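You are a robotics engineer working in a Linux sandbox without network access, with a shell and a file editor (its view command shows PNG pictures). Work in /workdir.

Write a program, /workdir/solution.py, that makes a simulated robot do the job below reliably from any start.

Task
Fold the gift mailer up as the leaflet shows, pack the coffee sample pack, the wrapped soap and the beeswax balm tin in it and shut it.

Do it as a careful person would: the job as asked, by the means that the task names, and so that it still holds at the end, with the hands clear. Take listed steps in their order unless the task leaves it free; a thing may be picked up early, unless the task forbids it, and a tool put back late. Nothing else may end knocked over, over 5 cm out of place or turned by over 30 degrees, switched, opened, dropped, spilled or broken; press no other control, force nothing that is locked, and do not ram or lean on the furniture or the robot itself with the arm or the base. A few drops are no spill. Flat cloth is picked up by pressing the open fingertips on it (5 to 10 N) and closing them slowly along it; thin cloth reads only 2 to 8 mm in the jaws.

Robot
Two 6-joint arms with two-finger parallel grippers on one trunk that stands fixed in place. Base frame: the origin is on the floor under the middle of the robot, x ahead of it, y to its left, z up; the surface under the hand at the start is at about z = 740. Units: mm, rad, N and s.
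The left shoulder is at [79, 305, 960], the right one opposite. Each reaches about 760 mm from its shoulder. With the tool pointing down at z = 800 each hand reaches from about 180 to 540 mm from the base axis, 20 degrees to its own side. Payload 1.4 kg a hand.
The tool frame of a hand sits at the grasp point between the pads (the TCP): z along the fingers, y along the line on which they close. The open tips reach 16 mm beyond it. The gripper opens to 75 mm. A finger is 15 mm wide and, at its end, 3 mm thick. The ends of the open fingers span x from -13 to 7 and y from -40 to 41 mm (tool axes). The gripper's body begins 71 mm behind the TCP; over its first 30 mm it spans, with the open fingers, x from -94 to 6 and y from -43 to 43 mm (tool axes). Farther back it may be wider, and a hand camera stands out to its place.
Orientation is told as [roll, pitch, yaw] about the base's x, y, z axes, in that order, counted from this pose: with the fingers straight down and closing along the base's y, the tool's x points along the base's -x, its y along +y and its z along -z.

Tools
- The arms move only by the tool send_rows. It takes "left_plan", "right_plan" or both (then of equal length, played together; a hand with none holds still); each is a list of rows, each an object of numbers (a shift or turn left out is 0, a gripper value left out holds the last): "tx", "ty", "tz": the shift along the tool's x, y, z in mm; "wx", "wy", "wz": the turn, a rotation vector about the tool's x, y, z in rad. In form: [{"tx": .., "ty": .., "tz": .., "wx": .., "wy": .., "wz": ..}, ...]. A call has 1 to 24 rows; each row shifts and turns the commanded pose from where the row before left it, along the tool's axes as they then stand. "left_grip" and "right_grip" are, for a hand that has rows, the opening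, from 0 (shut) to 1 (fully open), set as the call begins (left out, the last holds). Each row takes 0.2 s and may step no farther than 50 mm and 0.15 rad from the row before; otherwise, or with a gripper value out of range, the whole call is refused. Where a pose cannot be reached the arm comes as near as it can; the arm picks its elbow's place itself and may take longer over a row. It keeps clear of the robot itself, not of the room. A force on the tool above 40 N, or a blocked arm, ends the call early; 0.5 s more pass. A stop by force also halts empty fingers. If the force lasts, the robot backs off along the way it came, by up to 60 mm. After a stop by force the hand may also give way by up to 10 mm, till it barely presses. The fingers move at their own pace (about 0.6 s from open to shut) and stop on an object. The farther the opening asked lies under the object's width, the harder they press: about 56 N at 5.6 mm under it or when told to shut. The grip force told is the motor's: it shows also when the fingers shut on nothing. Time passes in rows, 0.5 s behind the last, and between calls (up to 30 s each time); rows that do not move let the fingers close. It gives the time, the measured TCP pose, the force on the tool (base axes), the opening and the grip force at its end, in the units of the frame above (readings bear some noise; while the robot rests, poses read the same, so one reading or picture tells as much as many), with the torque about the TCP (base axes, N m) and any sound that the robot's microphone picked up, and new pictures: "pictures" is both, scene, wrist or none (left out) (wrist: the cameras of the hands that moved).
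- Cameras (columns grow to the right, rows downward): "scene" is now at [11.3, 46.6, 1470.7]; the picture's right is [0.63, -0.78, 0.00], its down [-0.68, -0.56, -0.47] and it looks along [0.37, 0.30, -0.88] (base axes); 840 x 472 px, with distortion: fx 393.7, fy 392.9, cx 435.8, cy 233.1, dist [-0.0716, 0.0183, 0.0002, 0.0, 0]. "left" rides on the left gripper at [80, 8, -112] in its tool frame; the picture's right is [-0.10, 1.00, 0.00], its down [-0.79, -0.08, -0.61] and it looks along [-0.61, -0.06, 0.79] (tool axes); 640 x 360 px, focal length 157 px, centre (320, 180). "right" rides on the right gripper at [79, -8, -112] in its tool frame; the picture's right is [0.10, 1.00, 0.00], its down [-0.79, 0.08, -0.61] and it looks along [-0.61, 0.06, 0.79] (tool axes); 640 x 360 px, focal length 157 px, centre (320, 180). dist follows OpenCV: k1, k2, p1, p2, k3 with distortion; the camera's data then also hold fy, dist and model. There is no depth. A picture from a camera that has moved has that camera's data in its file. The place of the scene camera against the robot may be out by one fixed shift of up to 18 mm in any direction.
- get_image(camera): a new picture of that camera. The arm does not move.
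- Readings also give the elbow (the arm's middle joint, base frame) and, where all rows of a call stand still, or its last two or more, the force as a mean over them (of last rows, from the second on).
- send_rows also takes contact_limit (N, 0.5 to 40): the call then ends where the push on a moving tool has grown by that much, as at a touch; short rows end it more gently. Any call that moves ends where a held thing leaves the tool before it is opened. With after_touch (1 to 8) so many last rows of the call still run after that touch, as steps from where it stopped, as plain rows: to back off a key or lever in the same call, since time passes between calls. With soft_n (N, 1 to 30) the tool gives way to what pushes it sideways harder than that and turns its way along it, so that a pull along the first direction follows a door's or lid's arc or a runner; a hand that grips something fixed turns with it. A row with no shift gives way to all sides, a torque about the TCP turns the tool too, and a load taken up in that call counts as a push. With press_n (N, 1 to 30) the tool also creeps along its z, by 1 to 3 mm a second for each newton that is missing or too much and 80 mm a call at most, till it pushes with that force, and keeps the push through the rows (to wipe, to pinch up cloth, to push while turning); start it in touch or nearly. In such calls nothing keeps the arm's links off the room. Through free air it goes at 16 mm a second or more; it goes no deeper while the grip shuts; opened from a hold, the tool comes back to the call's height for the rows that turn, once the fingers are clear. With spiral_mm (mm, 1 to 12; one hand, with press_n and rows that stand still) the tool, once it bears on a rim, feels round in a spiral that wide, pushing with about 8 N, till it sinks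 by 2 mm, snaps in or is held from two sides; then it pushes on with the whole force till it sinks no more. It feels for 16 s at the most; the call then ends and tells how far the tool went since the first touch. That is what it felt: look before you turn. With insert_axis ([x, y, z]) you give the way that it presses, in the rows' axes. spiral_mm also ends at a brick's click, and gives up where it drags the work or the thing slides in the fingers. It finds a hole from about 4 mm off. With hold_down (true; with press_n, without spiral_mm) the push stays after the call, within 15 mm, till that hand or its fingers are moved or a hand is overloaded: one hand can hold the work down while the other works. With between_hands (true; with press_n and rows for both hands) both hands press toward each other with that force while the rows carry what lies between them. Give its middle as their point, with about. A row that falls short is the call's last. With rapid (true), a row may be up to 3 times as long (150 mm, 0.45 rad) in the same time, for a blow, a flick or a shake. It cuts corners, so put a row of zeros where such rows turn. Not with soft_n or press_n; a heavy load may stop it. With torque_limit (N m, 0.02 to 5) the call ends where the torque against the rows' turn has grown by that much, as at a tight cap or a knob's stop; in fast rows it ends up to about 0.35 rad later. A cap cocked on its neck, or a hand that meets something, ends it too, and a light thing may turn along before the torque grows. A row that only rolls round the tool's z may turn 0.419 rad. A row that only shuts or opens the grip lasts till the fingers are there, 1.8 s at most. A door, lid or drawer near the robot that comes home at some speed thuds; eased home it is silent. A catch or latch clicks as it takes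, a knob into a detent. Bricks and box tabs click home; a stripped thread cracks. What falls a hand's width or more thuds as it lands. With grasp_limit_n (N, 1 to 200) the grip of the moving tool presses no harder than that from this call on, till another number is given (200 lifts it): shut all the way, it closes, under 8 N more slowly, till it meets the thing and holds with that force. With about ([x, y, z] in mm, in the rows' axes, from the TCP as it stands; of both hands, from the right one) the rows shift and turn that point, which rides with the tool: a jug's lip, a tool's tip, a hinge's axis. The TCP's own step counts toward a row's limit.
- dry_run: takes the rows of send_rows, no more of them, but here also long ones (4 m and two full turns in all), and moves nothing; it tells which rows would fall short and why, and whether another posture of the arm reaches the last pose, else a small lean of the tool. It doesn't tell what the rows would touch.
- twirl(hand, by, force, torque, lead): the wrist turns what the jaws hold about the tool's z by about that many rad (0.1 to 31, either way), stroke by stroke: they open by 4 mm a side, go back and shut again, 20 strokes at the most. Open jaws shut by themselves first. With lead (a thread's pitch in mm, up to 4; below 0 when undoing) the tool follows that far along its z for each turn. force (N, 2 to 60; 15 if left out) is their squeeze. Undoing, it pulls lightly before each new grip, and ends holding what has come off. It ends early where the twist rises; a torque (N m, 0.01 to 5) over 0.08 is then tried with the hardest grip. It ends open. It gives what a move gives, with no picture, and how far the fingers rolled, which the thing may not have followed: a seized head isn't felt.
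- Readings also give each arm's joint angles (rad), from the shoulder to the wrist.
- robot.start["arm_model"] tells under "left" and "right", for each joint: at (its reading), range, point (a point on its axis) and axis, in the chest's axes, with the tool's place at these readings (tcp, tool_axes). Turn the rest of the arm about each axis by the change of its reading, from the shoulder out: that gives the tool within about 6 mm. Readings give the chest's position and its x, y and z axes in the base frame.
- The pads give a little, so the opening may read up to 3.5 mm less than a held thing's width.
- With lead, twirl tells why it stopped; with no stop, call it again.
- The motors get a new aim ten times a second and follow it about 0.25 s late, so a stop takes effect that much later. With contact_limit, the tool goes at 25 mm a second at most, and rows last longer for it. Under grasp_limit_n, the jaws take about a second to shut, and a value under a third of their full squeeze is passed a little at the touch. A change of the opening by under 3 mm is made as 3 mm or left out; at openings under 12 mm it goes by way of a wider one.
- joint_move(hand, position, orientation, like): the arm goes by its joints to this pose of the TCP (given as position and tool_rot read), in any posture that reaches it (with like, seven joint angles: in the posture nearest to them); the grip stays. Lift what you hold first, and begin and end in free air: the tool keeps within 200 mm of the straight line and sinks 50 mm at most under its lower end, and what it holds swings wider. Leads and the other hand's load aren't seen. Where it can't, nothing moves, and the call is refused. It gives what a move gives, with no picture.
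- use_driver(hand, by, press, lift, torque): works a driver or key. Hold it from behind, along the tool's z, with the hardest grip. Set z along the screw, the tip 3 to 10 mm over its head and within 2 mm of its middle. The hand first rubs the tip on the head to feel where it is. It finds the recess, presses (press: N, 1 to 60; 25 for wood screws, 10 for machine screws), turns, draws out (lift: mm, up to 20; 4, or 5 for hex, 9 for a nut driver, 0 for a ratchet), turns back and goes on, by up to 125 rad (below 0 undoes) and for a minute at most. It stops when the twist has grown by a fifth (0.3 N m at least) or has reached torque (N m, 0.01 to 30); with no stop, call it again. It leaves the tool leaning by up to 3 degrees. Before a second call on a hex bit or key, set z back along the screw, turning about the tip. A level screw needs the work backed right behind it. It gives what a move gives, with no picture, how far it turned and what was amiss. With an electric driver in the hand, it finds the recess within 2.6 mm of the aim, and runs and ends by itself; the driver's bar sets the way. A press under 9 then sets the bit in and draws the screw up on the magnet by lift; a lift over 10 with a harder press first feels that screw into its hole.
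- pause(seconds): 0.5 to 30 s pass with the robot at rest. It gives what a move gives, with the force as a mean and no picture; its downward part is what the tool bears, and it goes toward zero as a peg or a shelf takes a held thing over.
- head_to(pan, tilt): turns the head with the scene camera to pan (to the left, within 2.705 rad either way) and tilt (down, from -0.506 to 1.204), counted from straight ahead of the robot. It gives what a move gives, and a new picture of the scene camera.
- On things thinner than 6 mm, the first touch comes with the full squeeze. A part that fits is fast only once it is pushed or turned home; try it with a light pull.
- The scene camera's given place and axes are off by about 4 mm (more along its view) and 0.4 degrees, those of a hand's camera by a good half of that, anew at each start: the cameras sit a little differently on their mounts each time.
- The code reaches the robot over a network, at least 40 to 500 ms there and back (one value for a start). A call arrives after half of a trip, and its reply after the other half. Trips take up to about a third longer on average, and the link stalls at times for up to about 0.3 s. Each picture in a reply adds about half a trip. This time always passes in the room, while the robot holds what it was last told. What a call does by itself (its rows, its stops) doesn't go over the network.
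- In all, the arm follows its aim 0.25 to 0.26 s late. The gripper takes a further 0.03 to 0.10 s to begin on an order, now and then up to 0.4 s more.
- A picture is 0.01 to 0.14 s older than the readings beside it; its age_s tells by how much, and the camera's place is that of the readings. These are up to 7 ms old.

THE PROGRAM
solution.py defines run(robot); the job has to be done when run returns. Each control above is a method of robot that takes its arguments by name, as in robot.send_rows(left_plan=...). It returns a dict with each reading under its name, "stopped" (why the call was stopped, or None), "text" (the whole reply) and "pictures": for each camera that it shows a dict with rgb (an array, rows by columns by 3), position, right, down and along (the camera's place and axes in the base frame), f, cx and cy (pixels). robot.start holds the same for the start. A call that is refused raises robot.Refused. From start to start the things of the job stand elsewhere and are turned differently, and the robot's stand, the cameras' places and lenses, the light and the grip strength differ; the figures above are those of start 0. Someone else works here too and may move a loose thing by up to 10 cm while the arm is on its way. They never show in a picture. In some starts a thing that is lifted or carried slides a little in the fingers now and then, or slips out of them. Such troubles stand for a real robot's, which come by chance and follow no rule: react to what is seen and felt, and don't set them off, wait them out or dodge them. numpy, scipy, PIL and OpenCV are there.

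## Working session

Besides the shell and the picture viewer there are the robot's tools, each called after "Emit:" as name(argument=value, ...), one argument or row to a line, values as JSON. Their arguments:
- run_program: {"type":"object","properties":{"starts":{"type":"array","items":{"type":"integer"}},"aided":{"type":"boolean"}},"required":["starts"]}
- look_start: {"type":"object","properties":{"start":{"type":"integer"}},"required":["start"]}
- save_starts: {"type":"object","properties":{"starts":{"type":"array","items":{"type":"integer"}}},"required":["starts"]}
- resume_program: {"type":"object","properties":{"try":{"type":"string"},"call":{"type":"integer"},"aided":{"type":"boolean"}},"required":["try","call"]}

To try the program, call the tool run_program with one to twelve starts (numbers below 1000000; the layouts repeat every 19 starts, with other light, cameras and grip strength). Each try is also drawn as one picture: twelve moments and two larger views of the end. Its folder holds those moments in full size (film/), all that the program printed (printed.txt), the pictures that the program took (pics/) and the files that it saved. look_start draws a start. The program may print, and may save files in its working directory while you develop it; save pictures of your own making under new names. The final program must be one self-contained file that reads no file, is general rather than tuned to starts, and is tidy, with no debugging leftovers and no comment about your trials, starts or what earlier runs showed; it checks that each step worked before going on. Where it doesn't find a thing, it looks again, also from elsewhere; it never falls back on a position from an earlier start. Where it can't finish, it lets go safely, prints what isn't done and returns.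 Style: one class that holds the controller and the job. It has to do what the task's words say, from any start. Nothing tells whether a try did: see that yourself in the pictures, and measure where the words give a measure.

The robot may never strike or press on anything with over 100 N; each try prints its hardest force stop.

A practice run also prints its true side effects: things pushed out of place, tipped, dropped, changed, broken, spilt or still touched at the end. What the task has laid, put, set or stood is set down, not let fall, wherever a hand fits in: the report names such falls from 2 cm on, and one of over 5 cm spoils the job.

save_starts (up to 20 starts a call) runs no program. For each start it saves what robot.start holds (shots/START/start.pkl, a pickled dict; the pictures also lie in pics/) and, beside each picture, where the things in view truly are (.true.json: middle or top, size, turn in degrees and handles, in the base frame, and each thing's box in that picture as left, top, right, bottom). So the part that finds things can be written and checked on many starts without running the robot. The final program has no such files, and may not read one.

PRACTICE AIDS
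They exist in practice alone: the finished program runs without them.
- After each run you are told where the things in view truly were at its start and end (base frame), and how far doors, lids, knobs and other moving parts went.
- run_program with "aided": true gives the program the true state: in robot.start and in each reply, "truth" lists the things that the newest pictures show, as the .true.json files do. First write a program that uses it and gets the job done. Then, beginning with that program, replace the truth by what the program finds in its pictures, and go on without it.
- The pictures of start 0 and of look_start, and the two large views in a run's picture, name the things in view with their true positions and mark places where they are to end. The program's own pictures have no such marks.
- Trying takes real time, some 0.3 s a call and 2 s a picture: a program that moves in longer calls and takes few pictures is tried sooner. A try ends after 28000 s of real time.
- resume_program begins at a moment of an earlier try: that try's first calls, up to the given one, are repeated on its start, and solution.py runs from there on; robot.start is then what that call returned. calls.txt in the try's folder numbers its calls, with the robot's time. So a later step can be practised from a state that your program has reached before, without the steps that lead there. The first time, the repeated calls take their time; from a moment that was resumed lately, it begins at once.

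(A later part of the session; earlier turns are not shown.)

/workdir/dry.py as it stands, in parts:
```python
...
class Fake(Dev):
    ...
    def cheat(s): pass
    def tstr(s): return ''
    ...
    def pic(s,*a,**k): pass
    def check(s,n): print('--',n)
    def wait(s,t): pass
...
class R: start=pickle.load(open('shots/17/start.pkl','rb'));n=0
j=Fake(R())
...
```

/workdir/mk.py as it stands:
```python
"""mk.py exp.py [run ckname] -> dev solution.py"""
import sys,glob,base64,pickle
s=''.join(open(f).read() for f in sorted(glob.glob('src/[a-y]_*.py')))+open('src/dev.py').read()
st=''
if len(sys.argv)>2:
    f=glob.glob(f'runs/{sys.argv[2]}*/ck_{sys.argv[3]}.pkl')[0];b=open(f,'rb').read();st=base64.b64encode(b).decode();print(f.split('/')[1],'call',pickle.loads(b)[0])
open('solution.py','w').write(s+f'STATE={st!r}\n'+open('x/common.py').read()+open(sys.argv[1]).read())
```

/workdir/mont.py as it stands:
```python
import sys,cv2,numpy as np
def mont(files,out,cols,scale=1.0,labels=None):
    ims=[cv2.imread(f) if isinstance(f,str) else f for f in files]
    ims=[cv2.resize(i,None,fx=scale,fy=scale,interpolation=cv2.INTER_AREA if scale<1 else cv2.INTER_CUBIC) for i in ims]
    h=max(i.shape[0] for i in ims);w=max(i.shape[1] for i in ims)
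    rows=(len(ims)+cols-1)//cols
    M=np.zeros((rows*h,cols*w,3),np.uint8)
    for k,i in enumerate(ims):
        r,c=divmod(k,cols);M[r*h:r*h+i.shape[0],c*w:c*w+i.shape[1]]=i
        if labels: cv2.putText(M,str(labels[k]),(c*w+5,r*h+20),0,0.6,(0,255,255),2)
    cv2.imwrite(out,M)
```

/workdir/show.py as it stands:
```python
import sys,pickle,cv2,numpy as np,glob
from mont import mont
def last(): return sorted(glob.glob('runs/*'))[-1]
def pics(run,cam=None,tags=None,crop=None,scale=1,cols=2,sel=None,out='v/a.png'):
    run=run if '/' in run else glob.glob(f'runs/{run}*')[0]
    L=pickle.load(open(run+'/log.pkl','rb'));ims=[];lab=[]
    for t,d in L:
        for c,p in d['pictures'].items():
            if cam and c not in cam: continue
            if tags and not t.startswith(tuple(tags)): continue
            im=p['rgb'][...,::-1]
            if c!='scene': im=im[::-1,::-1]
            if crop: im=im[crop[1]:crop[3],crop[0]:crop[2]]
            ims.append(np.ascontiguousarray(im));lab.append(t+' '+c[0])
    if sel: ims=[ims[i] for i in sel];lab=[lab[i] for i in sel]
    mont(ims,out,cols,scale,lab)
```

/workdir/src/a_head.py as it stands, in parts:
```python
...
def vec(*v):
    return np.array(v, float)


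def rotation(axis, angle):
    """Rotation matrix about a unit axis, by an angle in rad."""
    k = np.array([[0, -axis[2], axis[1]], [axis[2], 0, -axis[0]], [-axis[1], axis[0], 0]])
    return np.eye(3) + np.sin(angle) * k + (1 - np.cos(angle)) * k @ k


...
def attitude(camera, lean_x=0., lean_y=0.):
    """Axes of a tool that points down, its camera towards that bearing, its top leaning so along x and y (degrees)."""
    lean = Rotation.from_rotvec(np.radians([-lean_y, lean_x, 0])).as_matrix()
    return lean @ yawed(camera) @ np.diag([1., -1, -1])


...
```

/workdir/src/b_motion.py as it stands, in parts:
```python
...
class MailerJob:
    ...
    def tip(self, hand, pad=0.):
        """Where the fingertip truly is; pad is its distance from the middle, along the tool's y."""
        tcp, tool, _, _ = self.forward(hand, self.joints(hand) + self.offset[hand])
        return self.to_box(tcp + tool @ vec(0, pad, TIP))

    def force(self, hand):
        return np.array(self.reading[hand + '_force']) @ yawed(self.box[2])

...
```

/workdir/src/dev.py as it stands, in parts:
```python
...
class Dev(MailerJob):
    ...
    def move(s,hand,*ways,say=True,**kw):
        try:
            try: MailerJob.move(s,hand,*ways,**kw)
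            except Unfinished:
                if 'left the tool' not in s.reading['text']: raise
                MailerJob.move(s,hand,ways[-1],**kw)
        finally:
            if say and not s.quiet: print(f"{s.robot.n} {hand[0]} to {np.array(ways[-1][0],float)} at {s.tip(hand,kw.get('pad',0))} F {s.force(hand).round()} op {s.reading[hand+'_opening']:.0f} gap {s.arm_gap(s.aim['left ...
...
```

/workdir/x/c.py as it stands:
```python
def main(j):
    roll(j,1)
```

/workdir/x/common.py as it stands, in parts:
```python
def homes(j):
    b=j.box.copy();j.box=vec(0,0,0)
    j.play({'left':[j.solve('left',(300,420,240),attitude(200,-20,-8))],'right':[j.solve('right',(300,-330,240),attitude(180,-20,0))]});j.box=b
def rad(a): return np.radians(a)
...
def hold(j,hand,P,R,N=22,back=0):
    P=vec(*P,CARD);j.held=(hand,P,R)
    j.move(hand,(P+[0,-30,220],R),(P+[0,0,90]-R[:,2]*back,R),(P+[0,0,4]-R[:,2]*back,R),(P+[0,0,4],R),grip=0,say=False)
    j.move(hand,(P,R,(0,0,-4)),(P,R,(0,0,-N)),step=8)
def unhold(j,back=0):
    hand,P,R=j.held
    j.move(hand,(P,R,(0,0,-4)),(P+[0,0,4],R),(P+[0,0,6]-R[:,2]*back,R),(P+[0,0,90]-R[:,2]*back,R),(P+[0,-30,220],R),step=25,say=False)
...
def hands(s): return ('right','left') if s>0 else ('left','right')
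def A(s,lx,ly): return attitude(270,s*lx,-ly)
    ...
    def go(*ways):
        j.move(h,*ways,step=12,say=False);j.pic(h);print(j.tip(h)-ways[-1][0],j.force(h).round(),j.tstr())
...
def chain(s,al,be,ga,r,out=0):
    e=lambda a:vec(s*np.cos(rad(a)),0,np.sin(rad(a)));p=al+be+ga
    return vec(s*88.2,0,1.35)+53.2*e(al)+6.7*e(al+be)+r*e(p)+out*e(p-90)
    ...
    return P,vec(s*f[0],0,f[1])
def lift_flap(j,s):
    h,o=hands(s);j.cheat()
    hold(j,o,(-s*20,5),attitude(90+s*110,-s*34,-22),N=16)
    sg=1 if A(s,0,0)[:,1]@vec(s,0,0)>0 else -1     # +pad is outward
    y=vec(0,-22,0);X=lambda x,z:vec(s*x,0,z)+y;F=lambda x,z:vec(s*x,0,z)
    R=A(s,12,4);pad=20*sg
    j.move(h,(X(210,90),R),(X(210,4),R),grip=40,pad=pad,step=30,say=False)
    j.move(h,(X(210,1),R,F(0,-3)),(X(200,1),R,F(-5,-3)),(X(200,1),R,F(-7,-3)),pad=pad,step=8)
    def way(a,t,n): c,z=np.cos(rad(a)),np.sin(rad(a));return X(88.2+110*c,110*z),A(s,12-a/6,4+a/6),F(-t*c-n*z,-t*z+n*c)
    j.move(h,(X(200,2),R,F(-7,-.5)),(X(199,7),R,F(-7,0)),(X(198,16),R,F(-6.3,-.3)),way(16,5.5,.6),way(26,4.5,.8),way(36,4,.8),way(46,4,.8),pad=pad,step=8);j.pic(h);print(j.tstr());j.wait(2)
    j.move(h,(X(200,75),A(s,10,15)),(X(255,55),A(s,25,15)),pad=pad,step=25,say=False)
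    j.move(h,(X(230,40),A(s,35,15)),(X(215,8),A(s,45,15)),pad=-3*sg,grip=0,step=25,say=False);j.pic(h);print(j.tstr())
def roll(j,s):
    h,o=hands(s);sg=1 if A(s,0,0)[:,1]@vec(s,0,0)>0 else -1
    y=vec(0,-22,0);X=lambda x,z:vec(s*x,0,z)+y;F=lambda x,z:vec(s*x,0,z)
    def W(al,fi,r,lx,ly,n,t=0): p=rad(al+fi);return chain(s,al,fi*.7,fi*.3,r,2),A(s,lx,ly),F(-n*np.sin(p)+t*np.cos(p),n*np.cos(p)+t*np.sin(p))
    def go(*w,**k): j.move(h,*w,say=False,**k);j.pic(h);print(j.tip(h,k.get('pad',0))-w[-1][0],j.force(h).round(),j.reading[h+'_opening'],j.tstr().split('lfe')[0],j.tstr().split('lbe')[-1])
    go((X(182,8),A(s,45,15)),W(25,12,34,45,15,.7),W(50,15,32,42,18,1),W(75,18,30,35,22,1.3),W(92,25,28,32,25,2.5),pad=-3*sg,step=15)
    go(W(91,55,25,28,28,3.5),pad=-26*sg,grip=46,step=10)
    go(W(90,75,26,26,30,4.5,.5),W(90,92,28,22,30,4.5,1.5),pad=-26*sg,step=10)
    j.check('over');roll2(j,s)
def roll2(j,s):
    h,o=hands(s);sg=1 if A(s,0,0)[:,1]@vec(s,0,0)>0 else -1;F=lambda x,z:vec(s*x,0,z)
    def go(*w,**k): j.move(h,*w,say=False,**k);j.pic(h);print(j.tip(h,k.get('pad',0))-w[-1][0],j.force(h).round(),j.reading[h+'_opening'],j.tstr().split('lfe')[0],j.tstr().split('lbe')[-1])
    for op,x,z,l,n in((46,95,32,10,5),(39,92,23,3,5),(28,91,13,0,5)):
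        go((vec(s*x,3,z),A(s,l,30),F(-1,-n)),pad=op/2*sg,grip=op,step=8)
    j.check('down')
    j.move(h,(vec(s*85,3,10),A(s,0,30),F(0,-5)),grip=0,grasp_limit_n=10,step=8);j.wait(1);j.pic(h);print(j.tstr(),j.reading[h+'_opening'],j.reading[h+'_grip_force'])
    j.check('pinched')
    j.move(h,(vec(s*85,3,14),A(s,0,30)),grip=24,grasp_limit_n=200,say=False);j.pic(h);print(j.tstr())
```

Emit:
resume_program(
  try="046_start17",
  call=132,
  aided=true,
)

```text
start 17: the program ran to its end; ended at 349 s after 17 calls; force stops 0; side effects: parcel box is still touched; parcel box right side is still touched; parcel box right inner is still touched; picture: runs/051_start17/film.png
truly, at the start (base frame, mm): gift mailer middle [367.0, 133.0, 741.0], turned -81.0 degrees; coffee sample pack middle [437.0, -128.0, 756.0], turned -81.0 degrees; gift mailer inside top [371.0, 134.0, 743.0], turned -81.0 degrees; wrapped soap middle [351.0, -141.0, 756.0], turned -81.0 degrees; beeswax balm tin middle [279.0, -152.0, 756.0], turned -81.0 degrees; goods board middle [363.0, -139.0, 744.0], turned -81.0 degrees; gift mailer front wall middle [293.0, 122.0, 741.0], turned to 0.0 degrees (shut 90.0, open 0.0); gift mailer right inner wall middle [393.0, -39.0, 741.0], turned to 0.0 degrees (shut 90.0, open 0.0); gift mailer right front ear middle [310.0, 17.0, 741.0], turned to -0.0 degrees (shut 90.0, open 0.0); gift mailer right wall top middle [389.0, -10.0, 741.0], turned to -0.0 degrees (shut 90.0, open 0.0); gift mailer left front ear middle [278.0, 227.0, 741.0], turned to -0.0 degrees (shut 90.0, open 0.0); gift mailer right outer wall middle [384.0, 19.0, 741.0], turned to -0.0 degrees (shut 90.0, open 0.0); gift mailer left outer wall middle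 [349.0, 247.0, 741.0], turned to -0.0 degrees (shut 90.0, open 0.0); gift mailer left wall top middle [345.0, 276.0, 741.0], turned to -0.0 degrees (shut 90.0, open 0.0); gift mailer back wall middle [442.0, 144.0, 741.0], turned to -0.0 degrees (shut 90.0, open 0.0); gift mailer right back ear middle [456.0, 39.0, 741.0], turned to 0.0 degrees (shut 90.0, open 0.0)
truly, at the end (base frame, mm): gift mailer middle [392.0, 208.0, 741.0], turned -83.0 degrees; coffee sample pack middle [437.0, -128.0, 756.0], turned -81.0 degrees; gift mailer inside top [396.0, 209.0, 743.0], turned -83.0 degrees; beeswax balm tin middle [279.0, -152.0, 756.0], turned -81.0 degrees; gift mailer right inner wall middle [401.0, 133.0, 774.0], turned to 109.7 degrees (shut 90.0, open 0.0); gift mailer right outer wall middle [403.0, 120.0, 768.0], turned to 89.3 degrees (shut 90.0, open 0.0); gift mailer right front ear middle [371.0, 119.0, 770.0], turned to 89.3 degrees (shut 90.0, open 0.0); gift mailer right wall top middle [403.0, 123.0, 797.0], turned to 52.9 degrees (shut 90.0, open 0.0); gift mailer back wall middle [447.0, 215.0, 767.0], turned to 73.9 degrees (shut 90.0, open 0.0); gift mailer front wall middle [339.0, 201.0, 767.0], turned to 80.9 degrees (shut 90.0, open 0.0); gift mailer left back ear middle [416.0, 299.0, 771.0], turned to 82.8 degrees (shut 90.0, open 0.0); gift mailer left front ear middle [347.0, 294.0, 769.0], turned to 74.3 degrees (shut 90.0, open 0.0); gift mailer left outer wall middle [377.0, 322.0, 742.0], turned to 0.0 degrees (shut 90.0, open 0.0); gift mailer lid middle [468.0, 218.0, 838.0], turned to -0.6 degrees (shut 90.0, open 0.0); gift mailer right lid wing middle [481.0, 123.0, 838.0], turned to 0.0 degrees (shut 90.0, open 0.0); gift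 mailer left wall top middle [373.0, 352.0, 742.0], turned to 0.0 degrees (shut 90.0, open 0.0)
truly, parts that move: gift mailer front wall turns from 90 (shut) to 0 (open) degrees: 0 at the start, 0 to 81.8 on the way, 80.9 at the end; gift mailer right inner wall turns from 90 (shut) to 0 (open) degrees: 0 at the start, 0 to 113 on the way, 109.7 at the end; gift mailer right front ear turns from 90 (shut) to 0 (open) degrees: -0 at the start, -0 to 104 on the way, 89.3 at the end; gift mailer right wall top turns from 90 (shut) to 0 (open) degrees: -0 at the start, -0 to 67.9 on the way, 52.9 at the end; gift mailer left front ear turns from 90 (shut) to 0 (open) degrees: -0 at the start, -0 to 74.3 on the way, 74.3 at the end; gift mailer right outer wall turns from 90 (shut) to 0 (open) degrees: -0 at the start, -0 to 92.3 on the way, 89.3 at the end; gift mailer left outer wall turns from 90 (shut) to 0 (open) degrees: -0 at the start, -0 to -0 on the way, 0 at the end; gift mailer left wall top turns from 90 (shut) to 0 (open) degrees: -0 at the start, -0 to -0 on the way, 0 at the end
[-0.7 -1.4  1.1] [ 2. -1.  1.] 0.0 box 392,208,-83 fw=81 bw=73  =83 rfe=96 rbe=93 row=91 rwt=14 riw=10
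[-7.1 -2.2  7.3] [1. 1. 4.] 45.7 box 392,208,-83 fw=81 bw=73  =83 rfe=104 rbe=97 row=92 rwt=35 riw=13
[-2.8 -3.3  0.2] [-2.  3.  3.] 45.7 box 392,208,-83 fw=81 bw=73  =83 rfe=91 rbe=97 row=90 rwt=64 riw=29
checkpoint over 138 box 392,208,-83 fw=81 bw=73 lfe=74 lbe=83 rfe=91 rbe=97 row=90 rwt=64 riw=29
[-5.1 -5.7 -6.3] [ 3. -2.  3.] 45.7 box 392,208,-83 fw=81 bw=73  =83 rfe=90 rbe=97 row=90 rwt=68 riw=56
[-2.9 -6.6 -8.4] [ 3. -1.  3.] 39.2 box 392,208,-83 fw=81 bw=73  =83 rfe=89 rbe=94 row=90 rwt=62 riw=82
[-2.3 -6.2  0.1] [-1.  2.  4.] 28.8 box 392,208,-83 fw=81 bw=73  =83 rfe=89 rbe=89 row=89 rwt=57 riw=102
checkpoint down 144 box 392,208,-83 fw=81 bw=73 lfe=74 lbe=83 rfe=89 rbe=89 row=89 rwt=57 riw=102
145 r to [85.  3. 10.] at [82.2 -1.6  7.3] F [ 3. -3.  6.] op 19 gap 37 box 392,208,-83 fw=81 bw=73 lfe=74 lbe=83 rfe=89 rbe=89 row=90 rwt=56 riw=112
box 392,208,-83 fw=81 bw=74 lfe=74 lbe=83 rfe=89 rbe=89 row=90 rwt=55 riw=113 18.7 7.5
checkpoint pinched 147 box 392,208,-83 fw=81 bw=74 lfe=74 lbe=83 rfe=89 rbe=89 row=90 rwt=55 riw=113
box 392,208,-83 fw=81 bw=74 lfe=74 lbe=83 rfe=89 rbe=89 row=89 rwt=53 riw=110
```

```bash
cd /workdir
cat >> x/common.py <<'E'
def lid_way(s,a,d=115,x=60,back=0,lean=45):
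    T=rotation(vec(1,0,0),rad(a-90));R=T@attitude(90-s*90,-s*lean,0)
    return vec(0,49,1.35)+T@vec(-s*x,0,d)-R[:,2]*back,R
def hold_lid(j,s,top=93,N=6):
    h,o=hands(s);a=j.angles['back wall']
    j.move(o,lid_way(s,a,back=110),lid_way(s,a),grip=50,step=30,say=False)
    j.move(o,lid_way(s,a),grip=0,grasp_limit_n=200,say=False);j.wait(.5)
    j.move(o,lid_way(s,top),lid_way(s,top)+(vec(0,0,-N),),step=8);j.pic(o);print(j.tstr())
E
python - <<'E'
s=open('x/common.py').read()
s=s.replace("go((X(182,8),A(s,45,15)),W(25,12,34,45,15,.7),W(50,15,32,42,18,1),W(75,18,30,35,22,1.3),W(92,25,28,32,25,2.5)","go((X(182,8),A(s,45,15)),W(25,12,36,45,15,.7),W(50,15,38,42,18,1),W(75,18,38,35,22,1.2),W(90,25,36,32,25,1.8)")
s=s.replace("go(W(91,55,25,28,28,3.5),pad=-26*sg,grip=46,step=10)","go(W(90,55,35,28,28,2.7),pad=-28*sg,grip=50,step=10)")
s=s.replace("go(W(90,75,26,26,30,4.5,.5),W(90,92,28,22,30,4.5,1.5),pad=-26*sg,step=10)","go(W(90,75,35,26,30,3.5),W(90,92,35,22,30,3.7,.5),pad=-28*sg,step=10)")
s=s.replace("((46,95,32,10,5),(39,92,23,3,5),(28,91,13,0,5))","((46,94,34,10,4.5),(39,92,25,3,4.5),(28,91,15,0,4.5))").replace("grip=0,grasp_limit_n=10,step=8);j.wait(1)","grip=0,grasp_limit_n=20,step=8);j.wait(1)")
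open('x/common.py','w').write(s)
open('x/c.py','w').write("def main(j):\n    j.cheat();unhold(j);hold_lid(j,1);j.check('lid');roll(j,1)\n")
E
python mk.py x/c.py 046 lifted; python dry.py
```

```text
046_start17 call 132
HIT ['left'] [array([-29., -31., 235.])] (-1, 'left front ear:body', 0, np.float64(0.0))
REACH left [-137.8   91.7  189.3] -17 [-28.  59.  46. 105.  53.  64.]
HIT ['left'] [array([-71.,  77., 125.])] (-1, 'lid:finger', 0, np.float64(0.0))
HIT ['left'] [array([-71.,  42., 128.])] (-1, 'left lid wing:finger', 0, np.float64(0.3))
-- lid
-- over
-- down
-- pinched
```

```bash
cd /workdir; python - <<'E'
s=open('x/common.py').read()
a=s.index("def lid_way")
s=s[:a]+'''def lid_way(s,a,b=None,d=110,x=60,back=0,lean=55):
    T=lambda a:rotation(vec(1,0,0),rad(a-90));R=T(b or a)@attitude(90-s*90,-s*lean,0)
    return vec(0,49,1.35)+T(a)@vec(-s*x,0,d)-R[:,2]*back,R
def hold_lid(j,s,top=93,N=6):
    h,o=hands(s);a=j.angles['back wall']
    j.move(o,lid_way(s,a,93,back=100),lid_way(s,a,90),grip=66,step=30,say=False)
    j.move(o,lid_way(s,top-5,top),step=15,say=False)
    j.move(o,lid_way(s,top),grip=0,grasp_limit_n=200,say=False);j.wait(.5)
    j.move(o,lid_way(s,top)+(vec(0,0,-N),),step=8);j.pic(o);print(j.tstr())
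'''
open('x/common.py','w').write(s)
E
python mk.py x/c.py 046 lifted; python dry.py
```

```text
046_start17 call 132
HIT ['left'] [array([-29., -31., 235.])] (-1, 'left front ear:body', 0, np.float64(0.0))
-- lid
-- over
-- down
-- pinched
```

Emit:
resume_program(
  try="046_start17",
  call=132,
  aided=true,
)

```text
start 17: the program ran to its end; ended at 365 s after 25 calls; force stops 0; side effects: parcel box lid is still touched; parcel box left dust is still touched; parcel box right inner is still touched; parcel box flap is still touched; picture: runs/052_start17/film.png
truly, at the start (base frame, mm): gift mailer middle [367.0, 133.0, 741.0], turned -81.0 degrees; coffee sample pack middle [437.0, -128.0, 756.0], turned -81.0 degrees; gift mailer inside top [371.0, 134.0, 743.0], turned -81.0 degrees; wrapped soap middle [351.0, -141.0, 756.0], turned -81.0 degrees; beeswax balm tin middle [279.0, -152.0, 756.0], turned -81.0 degrees; goods board middle [363.0, -139.0, 744.0], turned -81.0 degrees; gift mailer front wall middle [293.0, 122.0, 741.0], turned to 0.0 degrees (shut 90.0, open 0.0); gift mailer right inner wall middle [393.0, -39.0, 741.0], turned to 0.0 degrees (shut 90.0, open 0.0); gift mailer right front ear middle [310.0, 17.0, 741.0], turned to -0.0 degrees (shut 90.0, open 0.0); gift mailer right wall top middle [389.0, -10.0, 741.0], turned to -0.0 degrees (shut 90.0, open 0.0); gift mailer left front ear middle [278.0, 227.0, 741.0], turned to -0.0 degrees (shut 90.0, open 0.0); gift mailer right outer wall middle [384.0, 19.0, 741.0], turned to -0.0 degrees (shut 90.0, open 0.0); gift mailer left outer wall middle [349.0, 247.0, 741.0], turned to -0.0 degrees (shut 90.0, open 0.0); gift mailer left wall top middle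 [345.0, 276.0, 741.0], turned to -0.0 degrees (shut 90.0, open 0.0); gift mailer back wall middle [442.0, 144.0, 741.0], turned to -0.0 degrees (shut 90.0, open 0.0); gift mailer right back ear middle [456.0, 39.0, 741.0], turned to 0.0 degrees (shut 90.0, open 0.0)
truly, at the end (base frame, mm): gift mailer middle [400.0, 227.0, 742.0], turned -77.0 degrees; coffee sample pack middle [437.0, -128.0, 756.0], turned -81.0 degrees; gift mailer inside top [404.0, 228.0, 743.0], turned -77.0 degrees; wrapped soap middle [351.0, -141.0, 756.0], turned -81.0 degrees; beeswax balm tin middle [279.0, -152.0, 756.0], turned -81.0 degrees; gift mailer right wall top middle [419.0, 142.0, 795.0], turned to 86.8 degrees (shut 90.0, open 0.0); gift mailer left lid wing middle [428.0, 332.0, 842.0], turned to -3.1 degrees (shut 90.0, open 0.0); gift mailer right outer wall middle [420.0, 139.0, 768.0], turned to 87.2 degrees (shut 90.0, open 0.0); gift mailer right inner wall middle [414.0, 166.0, 781.0], turned to 38.5 degrees (shut 90.0, open 0.0); gift mailer right front ear middle [388.0, 136.0, 769.0], turned to 88.7 degrees (shut 90.0, open 0.0); gift mailer right lid wing middle [470.0, 144.0, 842.0], turned to 0.0 degrees (shut 90.0, open 0.0); gift mailer lid middle [449.0, 238.0, 842.0], turned to 4.3 degrees (shut 90.0, open 0.0); gift mailer tuck flap middle [437.0, 235.0, 909.0], turned to 26.1 degrees (shut 90.0, open 0.0); gift mailer left back ear middle [409.0, 319.0, 768.0], turned to 82.6 degrees (shut 90.0, open 0.0); gift mailer back wall middle [449.0, 238.0, 768.0], turned to 87.1 degrees (shut 90.0, open 0.0); gift mailer front wall middle [349.0, 215.0, 767.0], turned to 82.0 degrees (shut 90.0, open 0.0)
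truly, parts that move: gift mailer front wall turns from 90 (shut) to 0 (open) degrees: 0 at the start, 0 to 82 on the way, 82 at the end; gift mailer right inner wall turns from 90 (shut) to 0 (open) degrees: 0 at the start, 0 to 52 on the way, 38.5 at the end; gift mailer right front ear turns from 90 (shut) to 0 (open) degrees: -0 at the start, -0 to 90 on the way, 88.7 at the end; gift mailer right wall top turns from 90 (shut) to 0 (open) degrees: -0 at the start, -0 to 88.5 on the way, 86.8 at the end; gift mailer left front ear turns from 90 (shut) to 0 (open) degrees: -0 at the start, -0 to 74.3 on the way, 74.3 at the end; gift mailer right outer wall turns from 90 (shut) to 0 (open) degrees: -0 at the start, -0 to 90.5 on the way, 87.2 at the end; gift mailer left outer wall turns from 90 (shut) to 0 (open) degrees: -0 at the start, -0 to 0.2 on the way, 0.2 at the end; gift mailer left wall top turns from 90 (shut) to 0 (open) degrees: -0 at the start, -0 to -0 on the way, -0 at the end
139 l to [-60.   43.2 111.2] at [-59.3  42.6 107.1] F [-2.  4.  3.] op 2 gap 272 box 387,211,-83 bw=89 l=3 tf=26 lfe=74 lbe=83 row=16 rwt=2
box 387,211,-83 bw=89 l=3 tf=26 lfe=74 lbe=83 row=16 rwt=2
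checkpoint lid 140 box 387,211,-83 bw=89 l=3 tf=26 lfe=74 lbe=83 row=16 rwt=2
[ 0.4 -1.7  0.8] [1. 2. 1.] 0.0 box 387,211,-83 bw=89 l=3 tf=26 lbe=83 rfe=90 rbe=90 row=90 rwt=9 riw=6 =83 rfe=90 rbe=90 row=90 rwt=9 riw=6
[-4.4 -3.4  6.2] [0. 0. 3.] 49.7 box 387,211,-83 bw=89 l=3 tf=26 lbe=83 rfe=90 rbe=90 row=90 rwt=34 riw=13 =83 rfe=90 rbe=90 row=90 rwt=34 riw=13
[8.2 0.8 0.9] [ 4. -2.  4.] 49.7 box 388,212,-83 bw=89 l=3 tf=26 lbe=83 rfe=89 rbe=89 row=86 rwt=80 riw=11 =83 rfe=89 rbe=89 row=86 rwt=80 riw=11
checkpoint over 146 box 388,212,-83 bw=89 l=3 tf=26 lbe=83 rfe=89 rbe=89 row=86 rwt=80 riw=11
[ 5.9  9.6 10.3] [11. -5.  8.] 45.0 box 394,220,-79 bw=88 l=4 tf=27 lbe=83 rfe=88 rbe=89 row=86 rwt=87 riw=14 =83 rfe=88 rbe=89 row=86 rwt=87 riw=14
[ 2.6 15.7 23.3] [16. -9. 10.] 38.2 box 398,224,-77 bw=87 l=4 tf=28 lbe=83 llw=-2 rfe=88 rbe=89 row=86 rwt=87 riw=16 =83 llw=-2 rfe=88 rbe=89 row=86 rwt=87 riw=16
[-5.8 20.7 34.8] [16. -8. 13.] 29.2 box 400,226,-76 bw=87 l=4 tf=27 lbe=83 llw=-3 rfe=88 rbe=89 row=86 rwt=87 riw=18 =83 llw=-3 rfe=88 rbe=89 row=86 rwt=87 riw=18
checkpoint down 152 box 400,226,-76 bw=87 l=4 tf=27 lbe=83 llw=-3 rfe=88 rbe=89 row=86 rwt=87 riw=18
153 r to [85.  3. 10.] at [67.4 28.  50.4] F [ 4.  1. 13.] op 14 gap 98 box 401,226,-76 bw=87 l=4 tf=27 lbe=83 llw=-3 rfe=89 rbe=89 row=88 rwt=87 riw=44
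box 401,226,-76 bw=87 l=4 tf=27 lbe=83 llw=-3 rfe=89 rbe=89 row=88 rwt=88 riw=52 11.9 16.1
checkpoint pinched 155 box 401,226,-76 bw=87 l=4 tf=27 lbe=83 llw=-3 rfe=89 rbe=89 row=88 rwt=88 riw=52
box 400,227,-77 bw=87 l=4 tf=26 lbe=83 llw=-3 rfe=89 rbe=89 row=87 rwt=87 riw=38
```

```bash
cd /workdir; python -c "
from show import *
pics('052',['right'],crop=(200,90,440,330),scale=1.7,cols=3,sel=[1,2,3,4,5,6])"
```

```text
(no output)
```

View /workdir/v/a.png

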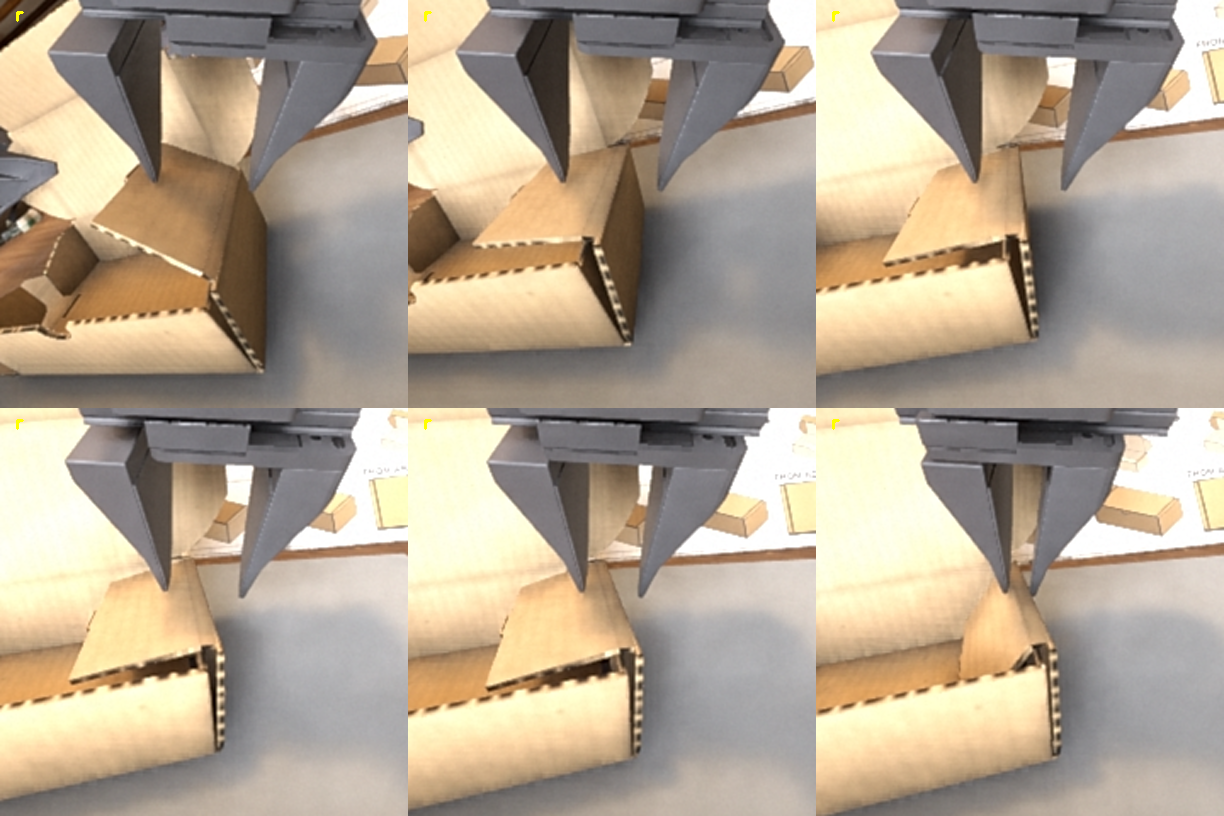

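```bash
cd /workdir; python - <<'E'
open('x/c.py','w').write("def main(j):\n    j.cheat();j.angles.update({'back wall':89,'lid':3,'tuck flap':26});roll(j,1)\n")
E
python mk.py x/c.py 052 lid; CLEAR=12 python dry.py
python - <<'E'
s=open('x/common.py').read()
a=s.index("def roll(j,s)");b=s.index("def lid_way")
t=s[a:b].replace("W(75,18,38,35,22,1.2),W(90,25,36,32,25,1.8)","W(75,18,38,35,28,1.2),W(90,25,36,32,34,1.8)").replace("35,28,28,2.7","35,28,38,2.7").replace("26,30,3.5","26,40,3.5").replace("22,30,3.7","22,40,3.7").replace("A(s,l,30)","A(s,l,40)").replace("A(s,0,30)","A(s,0,40)").replace(",3,z)",",0,z)").replace("85,3,1","85,0,1")
open('x/common.py','w').write(s[:a]+t+s[b:])
E
python mk.py x/c.py 052 lid; CLEAR=12 python dry.py
```

```text
052_start17 call 140
HIT ['right'] [array([ 84.,  -6., 105.])] (0, 'tuck flap:finger', 4, np.float64(1.0))
HIT ['right'] [array([88., -4., 81.])] (-1, 'tuck flap:finger', 0, np.float64(0.5))
HIT ['right'] [array([79., -5., 61.])] (-1, 'tuck flap:finger', 0, np.float64(0.0))
-- over
HIT ['right'] [array([74., -6., 51.])] (-1, 'tuck flap:body', 0, np.float64(0.8))
HIT ['right'] [array([73., -5., 40.])] (-1, 'lid:finger', 0, np.float64(0.5))
HIT ['right'] [array([77., -5., 29.])] (-1, 'lid:finger', 0, np.float64(0.0))
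-- down
HIT ['right'] [array([85., -5., 24.])] (-1, 'lid:finger', 0, np.float64(0.0))
-- pinched
HIT ['right'] [array([85., -5., 28.])] (-1, 'lid:finger', 0, np.float64(1.0))
052_start17 call 140
HIT ['right'] [array([ 83.,  -8., 104.])] (10, 'tuck flap:finger', 4, np.float64(1.0))
HIT ['right'] [array([88., -5., 80.])] (5, 'tuck flap:finger', 0, np.float64(0.7))
HIT ['right'] [array([79., -7., 60.])] (0, 'tuck flap:finger', 0, np.float64(1.0))
-- over
HIT ['right'] [array([ 74., -12.,  50.])] (5, 'tuck flap:finger', 0, np.float64(0.0))
-- down
-- pinched
```

```bash
cd /workdir; python - <<'E'
s=open('x/common.py').read()
s=s.replace("return chain(s,al,fi*.7,fi*.3,r,2),","return chain(s,al,fi*.7,fi*.3,r,2)+(0,-18,0),").replace("go((vec(s*x,0,z),A(s,l,40)","go((vec(s*x,(15-z)*.6,z),A(s,l,40)")
open('x/common.py','w').write(s)
E
python mk.py x/c.py 052 lid; CLEAR=12 python dry.py
```

```text
052_start17 call 140
-- over
-- down
-- pinched
```

Emit:
resume_program(
  try="052_start17",
  call=140,
  aided=true,
)

```text
start 17: the program ran to its end; ended at 366 s after 17 calls; force stops 0; side effects: parcel box lid is still touched; parcel box left dust is still touched; picture: runs/053_start17/film.png
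truly, at the start (base frame, mm): gift mailer middle [367.0, 133.0, 741.0], turned -81.0 degrees; coffee sample pack middle [437.0, -128.0, 756.0], turned -81.0 degrees; gift mailer inside top [371.0, 134.0, 743.0], turned -81.0 degrees; wrapped soap middle [351.0, -141.0, 756.0], turned -81.0 degrees; beeswax balm tin middle [279.0, -152.0, 756.0], turned -81.0 degrees; goods board middle [363.0, -139.0, 744.0], turned -81.0 degrees; gift mailer front wall middle [293.0, 122.0, 741.0], turned to 0.0 degrees (shut 90.0, open 0.0); gift mailer right inner wall middle [393.0, -39.0, 741.0], turned to 0.0 degrees (shut 90.0, open 0.0); gift mailer right front ear middle [310.0, 17.0, 741.0], turned to -0.0 degrees (shut 90.0, open 0.0); gift mailer right wall top middle [389.0, -10.0, 741.0], turned to -0.0 degrees (shut 90.0, open 0.0); gift mailer left front ear middle [278.0, 227.0, 741.0], turned to -0.0 degrees (shut 90.0, open 0.0); gift mailer right outer wall middle [384.0, 19.0, 741.0], turned to -0.0 degrees (shut 90.0, open 0.0); gift mailer left outer wall middle [349.0, 247.0, 741.0], turned to -0.0 degrees (shut 90.0, open 0.0); gift mailer left wall top middle [345.0, 276.0, 741.0], turned to -0.0 degrees (shut 90.0, open 0.0); gift mailer back wall middle [442.0, 144.0, 741.0], turned to -0.0 degrees (shut 90.0, open 0.0); gift mailer right back ear middle [456.0, 39.0, 741.0], turned to 0.0 degrees (shut 90.0, open 0.0)
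truly, at the end (base frame, mm): gift mailer middle [387.0, 212.0, 741.0], turned -83.0 degrees; coffee sample pack middle [437.0, -128.0, 756.0], turned -81.0 degrees; gift mailer inside top [391.0, 212.0, 743.0], turned -83.0 degrees; wrapped soap middle [351.0, -141.0, 756.0], turned -81.0 degrees; beeswax balm tin middle [279.0, -152.0, 756.0], turned -81.0 degrees; gift mailer right outer wall middle [397.0, 124.0, 768.0], turned to 89.9 degrees (shut 90.0, open 0.0); gift mailer right inner wall middle [396.0, 131.0, 771.0], turned to 107.1 degrees (shut 90.0, open 0.0); gift mailer right front ear middle [365.0, 123.0, 770.0], turned to 89.4 degrees (shut 90.0, open 0.0); gift mailer left lid wing middle [422.0, 313.0, 842.0], turned to 0.4 degrees (shut 90.0, open 0.0); gift mailer right wall top middle [397.0, 127.0, 796.0], turned to 71.8 degrees (shut 90.0, open 0.0); gift mailer lid middle [434.0, 217.0, 842.0], turned to 3.2 degrees (shut 90.0, open 0.0); gift mailer tuck flap middle [421.0, 216.0, 909.0], turned to 26.3 degrees (shut 90.0, open 0.0); gift mailer front wall middle [334.0, 205.0, 767.0], turned to 80.9 degrees (shut 90.0, open 0.0); gift mailer left back ear middle [404.0, 302.0, 767.0], turned to 82.6 degrees (shut 90.0, open 0.0); gift mailer right lid wing middle [445.0, 122.0, 842.0], turned to 0.0 degrees (shut 90.0, open 0.0); gift mailer back wall middle [436.0, 218.0, 768.0], turned to 89.3 degrees (shut 90.0, open 0.0)
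truly, parts that move: gift mailer front wall turns from 90 (shut) to 0 (open) degrees: 0 at the start, 0 to 83 on the way, 80.9 at the end; gift mailer right inner wall turns from 90 (shut) to 0 (open) degrees: 0 at the start, 0 to 108.3 on the way, 107.1 at the end; gift mailer right front ear turns from 90 (shut) to 0 (open) degrees: -0 at the start, -0 to 90.1 on the way, 89.4 at the end; gift mailer right wall top turns from 90 (shut) to 0 (open) degrees: -0 at the start, -0 to 89.3 on the way, 71.8 at the end; gift mailer left front ear turns from 90 (shut) to 0 (open) degrees: -0 at the start, -0 to 74.3 on the way, 74.3 at the end; gift mailer right outer wall turns from 90 (shut) to 0 (open) degrees: -0 at the start, -0 to 90.5 on the way, 89.9 at the end; gift mailer left outer wall turns from 90 (shut) to 0 (open) degrees: -0 at the start, -0 to 0.2 on the way, 0.2 at the end; gift mailer left wall top turns from 90 (shut) to 0 (open) degrees: -0 at the start, -0 to -0 on the way, -0 at the end
[ 2.5 -2.7 -0.4] [ 2. -2.  0.] 0.0 box 387,211,-83 bw=89 l=3 tf=26 lbe=83 rfe=90 rbe=90 row=90 rwt=11 riw=8 =83 rfe=90 rbe=90 row=90 rwt=11 riw=8
[-5.2 -4.   6.8] [0. 0. 3.] 49.7 box 387,211,-83 fw=81 l=3 tf=26 lbe=83 rfe=90 rbe=90 row=90 rwt=38 riw=14 =83 rfe=90 rbe=90 row=90 rwt=38 riw=14
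[-0.4 -4.9 -2.1] [ 1. -1.  3.] 49.7 box 387,211,-83 fw=81 l=3 tf=26 lbe=83 rfe=90 rbe=90 row=90 rwt=80 riw=17 =83 rfe=90 rbe=90 row=90 rwt=80 riw=17
checkpoint over 146 box 387,211,-83 fw=81 l=3 tf=26 lbe=83 rfe=90 rbe=90 row=90 rwt=80 riw=17
[-4.5 -5.3 -6.2] [ 5. -3.  4.] 46.1 box 387,211,-83 fw=82 l=3 tf=26 lbe=83 rfe=90 rbe=90 row=90 rwt=86 riw=35 =83 rfe=90 rbe=90 row=90 rwt=86 riw=35
[-3.  -7.9 -8.2] [ 2. -2.  2.] 39.2 box 387,212,-83 fw=83 bw=89 l=3 tf=26 lbe=83 rfe=90 rbe=90 row=90 rwt=89 riw=54 =83 rfe=90 rbe=90 row=90 rwt=89 riw=54
[-0.6 -8.9 -7.1] [ 6. -4.  3.] 27.0 box 387,212,-83 fw=83 bw=89 l=3 tf=26 lbe=83 rfe=90 rbe=90 row=90 rwt=89 riw=71 =83 rfe=90 rbe=90 row=90 rwt=89 riw=71
checkpoint down 152 box 387,212,-83 fw=83 bw=89 l=3 tf=26 lbe=83 rfe=90 rbe=90 row=90 rwt=89 riw=71
153 r to [85.  0. 10.] at [86.2 -7.7  5.2] F [ 5. -4.  6.] op 9 gap 104 box 387,212,-83 fw=81 l=3 tf=26 lbe=83 rfe=90 rbe=90 row=90 rwt=72 riw=108
box 387,212,-83 fw=81 l=3 tf=26 lbe=83 rfe=90 rbe=90 row=90 rwt=72 riw=108 8.6 33.1
checkpoint pinched 155 box 387,212,-83 fw=81 l=3 tf=26 lbe=83 rfe=90 rbe=90 row=90 rwt=72 riw=108
box 387,212,-83 fw=81 l=3 tf=26 lbe=83 rfe=90 rbe=90 row=90 rwt=72 riw=107
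```

```bash
cd /workdir; cat > x/c.py <<'E'
def main(j):
    s=1;h,o=hands(s);F=lambda x,z:vec(s*x,0,z);j.cheat();j.angles.update({'back wall':89,'lid':3,'tuck flap':26})
    def go(*w,**k): j.move(h,*w,say=False,**k);j.pic(h);print(j.tip(h),j.force(h).round(),j.reading[h+'_opening'],j.tstr())
    R=A(s,0,40)
    j.move(h,(vec(s*85,0,14),R),grip=24,grasp_limit_n=200,say=False)
    go((vec(s*85,-15,75),R))
    j.check('caught')
    go((vec(s*84,-12,66),R),grip=0)
    for n in (2,5,9,14,20): go((vec(s*84,-12,56),R,F(0,-n)),step=8)
    go((vec(s*84,-12,56),R),(vec(s*84,-15,75),R),step=8);print(j.reading['text'])
E
python mk.py x/c.py 053 pinched; CLEAR=5 python dry.py
```

```text
053_start17 call 155
-- caught
```

Emit:
resume_program(
  try="053_start17",
  call=155,
  aided=true,
)

```text
start 17: the program ran to its end; ended at 383 s after 17 calls; force stops 0; side effects: parcel box lid is still touched; parcel box left dust is still touched; picture: runs/054_start17/film.png
truly, at the start (base frame, mm): gift mailer middle [367.0, 133.0, 741.0], turned -81.0 degrees; coffee sample pack middle [437.0, -128.0, 756.0], turned -81.0 degrees; gift mailer inside top [371.0, 134.0, 743.0], turned -81.0 degrees; wrapped soap middle [351.0, -141.0, 756.0], turned -81.0 degrees; beeswax balm tin middle [279.0, -152.0, 756.0], turned -81.0 degrees; goods board middle [363.0, -139.0, 744.0], turned -81.0 degrees; gift mailer front wall middle [293.0, 122.0, 741.0], turned to 0.0 degrees (shut 90.0, open 0.0); gift mailer right inner wall middle [393.0, -39.0, 741.0], turned to 0.0 degrees (shut 90.0, open 0.0); gift mailer right front ear middle [310.0, 17.0, 741.0], turned to -0.0 degrees (shut 90.0, open 0.0); gift mailer right wall top middle [389.0, -10.0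, 741.0], turned to -0.0 degrees (shut 90.0, open 0.0); gift mailer left front ear middle [278.0, 227.0, 741.0], turned to -0.0 degrees (shut 90.0, open 0.0); gift mailer right outer wall middle [384.0, 19.0, 741.0], turned to -0.0 degrees (shut 90.0, open 0.0); gift mailer left outer wall middle [349.0, 247.0, 741.0], turned to -0.0 degrees (shut 90.0, open 0.0); gift mailer left wall top middle [345.0, 276.0, 741.0], turned to -0.0 degrees (shut 90.0, open 0.0); gift mailer back wall middle [442.0, 144.0, 741.0], turned to -0.0 degrees (shut 90.0, open 0.0); gift mailer right back ear middle [456.0, 39.0, 741.0], turned to 0.0 degrees (shut 90.0, open 0.0)
truly, at the end (base frame, mm): gift mailer middle [387.0, 212.0, 742.0], turned -83.0 degrees; coffee sample pack middle [437.0, -128.0, 756.0], turned -81.0 degrees; gift mailer inside top [391.0, 212.0, 743.0], turned -83.0 degrees; wrapped soap middle [351.0, -141.0, 756.0], turned -81.0 degrees; beeswax balm tin middle [279.0, -152.0, 756.0], turned -81.0 degrees; gift mailer left lid wing middle [422.0, 313.0, 842.0], turned to 0.4 degrees (shut 90.0, open 0.0); gift mailer right wall top middle [397.0, 127.0, 794.0], turned to 94.1 degrees (shut 90.0, open 0.0); gift mailer right front ear middle [369.0, 124.0, 767.0], turned to 89.4 degrees (shut 90.0, open 0.0); gift mailer right inner wall middle [397.0, 131.0, 768.0], turned to 85.1 degrees (shut 90.0, open 0.0); gift mailer right outer wall middle [397.0, 124.0, 768.0], turned to 89.5 degrees (shut 90.0, open 0.0); gift mailer lid middle [434.0, 217.0, 842.0], turned to 3.0 degrees (shut 90.0, open 0.0); gift mailer right lid wing middle [445.0, 122.0, 842.0], turned to 0.0 degrees (shut 90.0, open 0.0); gift mailer tuck flap middle [421.0, 216.0, 909.0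], turned to 26.3 degrees (shut 90.0, open 0.0); gift mailer left back ear middle [404.0, 302.0, 767.0], turned to 82.6 degrees (shut 90.0, open 0.0); gift mailer front wall middle [337.0, 206.0, 768.0], turned to 88.5 degrees (shut 90.0, open 0.0); gift mailer back wall middle [436.0, 218.0, 768.0], turned to 89.5 degrees (shut 90.0, open 0.0)
truly, parts that move: gift mailer front wall turns from 90 (shut) to 0 (open) degrees: 0 at the start, 0 to 88.5 on the way, 88.5 at the end; gift mailer right inner wall turns from 90 (shut) to 0 (open) degrees: 0 at the start, 0 to 108.3 on the way, 85.1 at the end; gift mailer right front ear turns from 90 (shut) to 0 (open) degrees: -0 at the start, -0 to 90.1 on the way, 89.4 at the end; gift mailer right wall top turns from 90 (shut) to 0 (open) degrees: -0 at the start, -0 to 94.1 on the way, 94.1 at the end; gift mailer left front ear turns from 90 (shut) to 0 (open) degrees: -0 at the start, -0 to 74.3 on the way, 74.3 at the end; gift mailer right outer wall turns from 90 (shut) to 0 (open) degrees: -0 at the start, -0 to 90.5 on the way, 89.5 at the end; gift mailer left outer wall turns from 90 (shut) to 0 (open) degrees: -0 at the start, -0 to 0.2 on the way, 0.2 at the end; gift mailer left wall top turns from 90 (shut) to 0 (open) degrees: -0 at the start, -0 to -0 on the way, -0 at the end
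[ 83.7 -14.8  69.9] [-2.  3. -1.] 23.8 box 387,212,-83 fw=81 l=3 tf=26 lbe=83 rfe=89 rbe=89 row=90 rwt=72 riw=107
checkpoint caught 158 box 387,212,-83 fw=81 l=3 tf=26 lbe=83 rfe=89 rbe=89 row=90 rwt=72 riw=107
[ 82.3 -12.   67.6] [ 1. -1.  2.] 0.0 box 387,212,-83 fw=81 l=3 tf=26 lbe=83 rfe=89 rbe=89 row=90 rwt=72 riw=107
[ 84.1 -13.4  60.3] [ 1. -1.  4.] 0.0 box 387,212,-83 fw=81 l=3 tf=26 lbe=83 rfe=90 rbe=89 row=90 rwt=74 riw=105
[ 83.7 -14.1  58.9] [ 3. -1.  6.] 0.0 box 387,212,-83 fw=81 l=3 tf=26 lbe=83 rfe=90 rbe=89 row=90 rwt=78 riw=102
!! ['heard: click']
[ 82.9 -15.5  57.8] [-3.  1.  8.] 0.0 box 387,212,-83 fw=82 l=3 tf=26 lbe=83 rfe=90 rbe=89 row=90 rwt=81 riw=99
[ 84.  -15.1  54.9] [-1.  0. 15.] 0.0 box 387,212,-83 fw=88 l=3 tf=26 lbe=83 rfe=90 rbe=90 row=90 rwt=94 riw=85
[ 85.9 -17.9  51.7] [-1. -1. 21.] 0.0 box 387,212,-83 fw=88 l=3 tf=26 lbe=83 rfe=90 rbe=90 row=90 rwt=94 riw=85
[ 85.3 -14.9  70.2] [-0. -1. -1.] 0.0 box 387,212,-83 fw=88 l=3 tf=26 lbe=83 rfe=89 rbe=89 row=90 rwt=94 riw=85
t: 382.9
left_position: [427.6, 289.1, 859.0]
left_tool_rot: [-0.094, 0.981, 1.623]
left_force: [0.8, -0.2, 5.5]
left_wrist_torque: [0.06, -0.01, 0.03]
left_opening: 2.2
left_grip_force: 57.9
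left_joint angles: [-0.412, 0.789, 0.0, 1.721, 0.984, 0.632, 1.082]
left_elbow: [249.9, 383.1, 1145.9]
right_position: [370.4, 125.5, 826.3]
right_tool_rot: [-0.024, -0.688, 0.164]
right_force: [-1.1, 0.3, -1.4]
right_wrist_torque: [0.02, -0.04, 0.03]
right_opening: 0.0
right_grip_force: 44.4
right_joint angles: [1.051, 0.822, 0.0, 1.356, 0.503, 2.103, 0.768]
right_elbow: [166.1, -115.1, 1140.2]
right joints allow a turn about the tool's z of: [1.222, -2.967]
chest position: [0.0, -0.1, 960.0]
chest axes: [[1.0, 0.0, 0.0001], [0.0, 1.0, 0.0001], [-0.0001, -0.0001, 1.0]]
head pan, tilt: [0.0, 1.117]
```

```bash
cd /workdir
cat >> x/common.py <<'E'
def free_lid(j,s):
    h,o=hands(s)
    j.move(o,lid_way(s,92),grip=60,say=False);j.move(o,lid_way(s,92,back=100),say=False)
def seat(j,s):
    h,o=hands(s);F=lambda x,z:vec(s*x,0,z);R=A(s,0,40)
    j.move(h,(vec(s*85,-15,75),R),say=False);j.move(h,(vec(s*84,-12,64),R),grip=0,say=False)
    j.move(h,*[(vec(s*84,-12,56),R,F(0,-n)) for n in (2,14,14,2)],(vec(s*84,-15,75),R),step=8,say=False);j.pic(h);print(j.tstr())
    j.move(h,(vec(s*120,-60,150),R),(vec(s*200,-40,200),A(s,10,30)),say=False)
E
cat > x/c.py <<'E'
def main(j):
    seat(j,1);free_lid(j,1);homes(j);j.pic();j.check('right');j.cheat();j.angles.update({'back wall':89,'front wall':88,'lid':0,'tuck flap':26})
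    lift_flap(j,-1);j.check('liftedL');roll(j,-1);seat(j,-1);unhold(j);homes(j);j.pic();j.check('sides')
E
python mk.py x/c.py 054 caught; CLEAR=6 python dry.py
```

```text
054_start17 call 158
-- right
HIT ['right'] [array([29., -1., 19.])] (1, 'tuck flap:body', 2, np.float64(0.4))
-- liftedL
-- over
-- down
-- pinched
GUARD ['left'] [array([-84., -15.,  75.])] arm 49 platform -8
HIT ['right'] [array([ 29., -31., 235.])] (1, 'tuck flap:body', 3, np.float64(0.6))
-- sides
```

```bash
cd /workdir; python - <<'E'
s=open('x/common.py').read()
s=s.replace("F=lambda x,z:vec(s*x,0,z);R=A(s,0,40)\n    j.move(h,(vec(s*85,-15,75),R),say=False);","F=lambda x,z:vec(s*x,0,z);R=A(s,18,22)\n    j.move(h,(vec(s*85,-15,75),A(s,0,40)),say=False);")
s=s.replace("""def lift_flap(j,s):
    h,o=hands(s);j.cheat()
    hold(j,o,(-s*20,5),attitude(90+s*110,-s*34,-22),N=16)""","""def lift_flap(j,s):
    h,o=hands(s);j.cheat()
    hold(j,o,(-s*20,0),attitude(90+s*110,-s*32,-28),N=16)""").replace("for n in (2,14,14,2)","for n in (2,13,13,2)")
open('x/common.py','w').write(s)
E
python mk.py x/c.py 054 caught; CLEAR=6 python dry.py
```

```text
054_start17 call 158
HIT ['right'] [array([ 89., -18.,  78.])] (-1, 'tuck flap:finger', 0, np.float64(0.5))
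HIT ['right'] [array([ 89., -21.,  89.])] (0, 'tuck flap:body', 0, np.float64(1.0))
-- right
HIT ['right'] [array([28., -7., 14.])] (5, 'front wall:body', 0, np.float64(1.0))
-- liftedL
-- over
-- down
-- pinched
HIT ['left'] [array([-89., -18.,  78.])] (0, 'tuck flap:body', 0, np.float64(0.8))
HIT ['left'] [array([-89., -21.,  89.])] (3, 'tuck flap:body', 0, np.float64(1.0))
HIT ['right'] [array([ 28., -37., 234.])] (5, 'front wall:body', 0, np.float64(0.0))
-- sides
```

```bash
cd /workdir; python - <<'E'
s=open('x/common.py').read()
s=s.replace("R=A(s,18,22)","R=A(s,18,26)").replace("vec(s*84,-12,","vec(s*84,-26,").replace("(vec(s*84,-15,75),R)","(vec(s*84,-28,75),R)").replace("(vec(s*85,-15,75),A(s,0,40))","(vec(s*85,-22,75),A(s,0,40))")
open('x/common.py','w').write(s)
E
python mk.py x/c.py 054 caught; CLEAR=6 python dry.py
```

```text
054_start17 call 158
-- right
HIT ['right'] [array([28., -7., 14.])] (5, 'front wall:body', 0, np.float64(1.0))
-- liftedL
-- over
-- down
-- pinched
HIT ['right'] [array([ 28., -37., 234.])] (5, 'front wall:body', 0, np.float64(0.0))
-- sides
```

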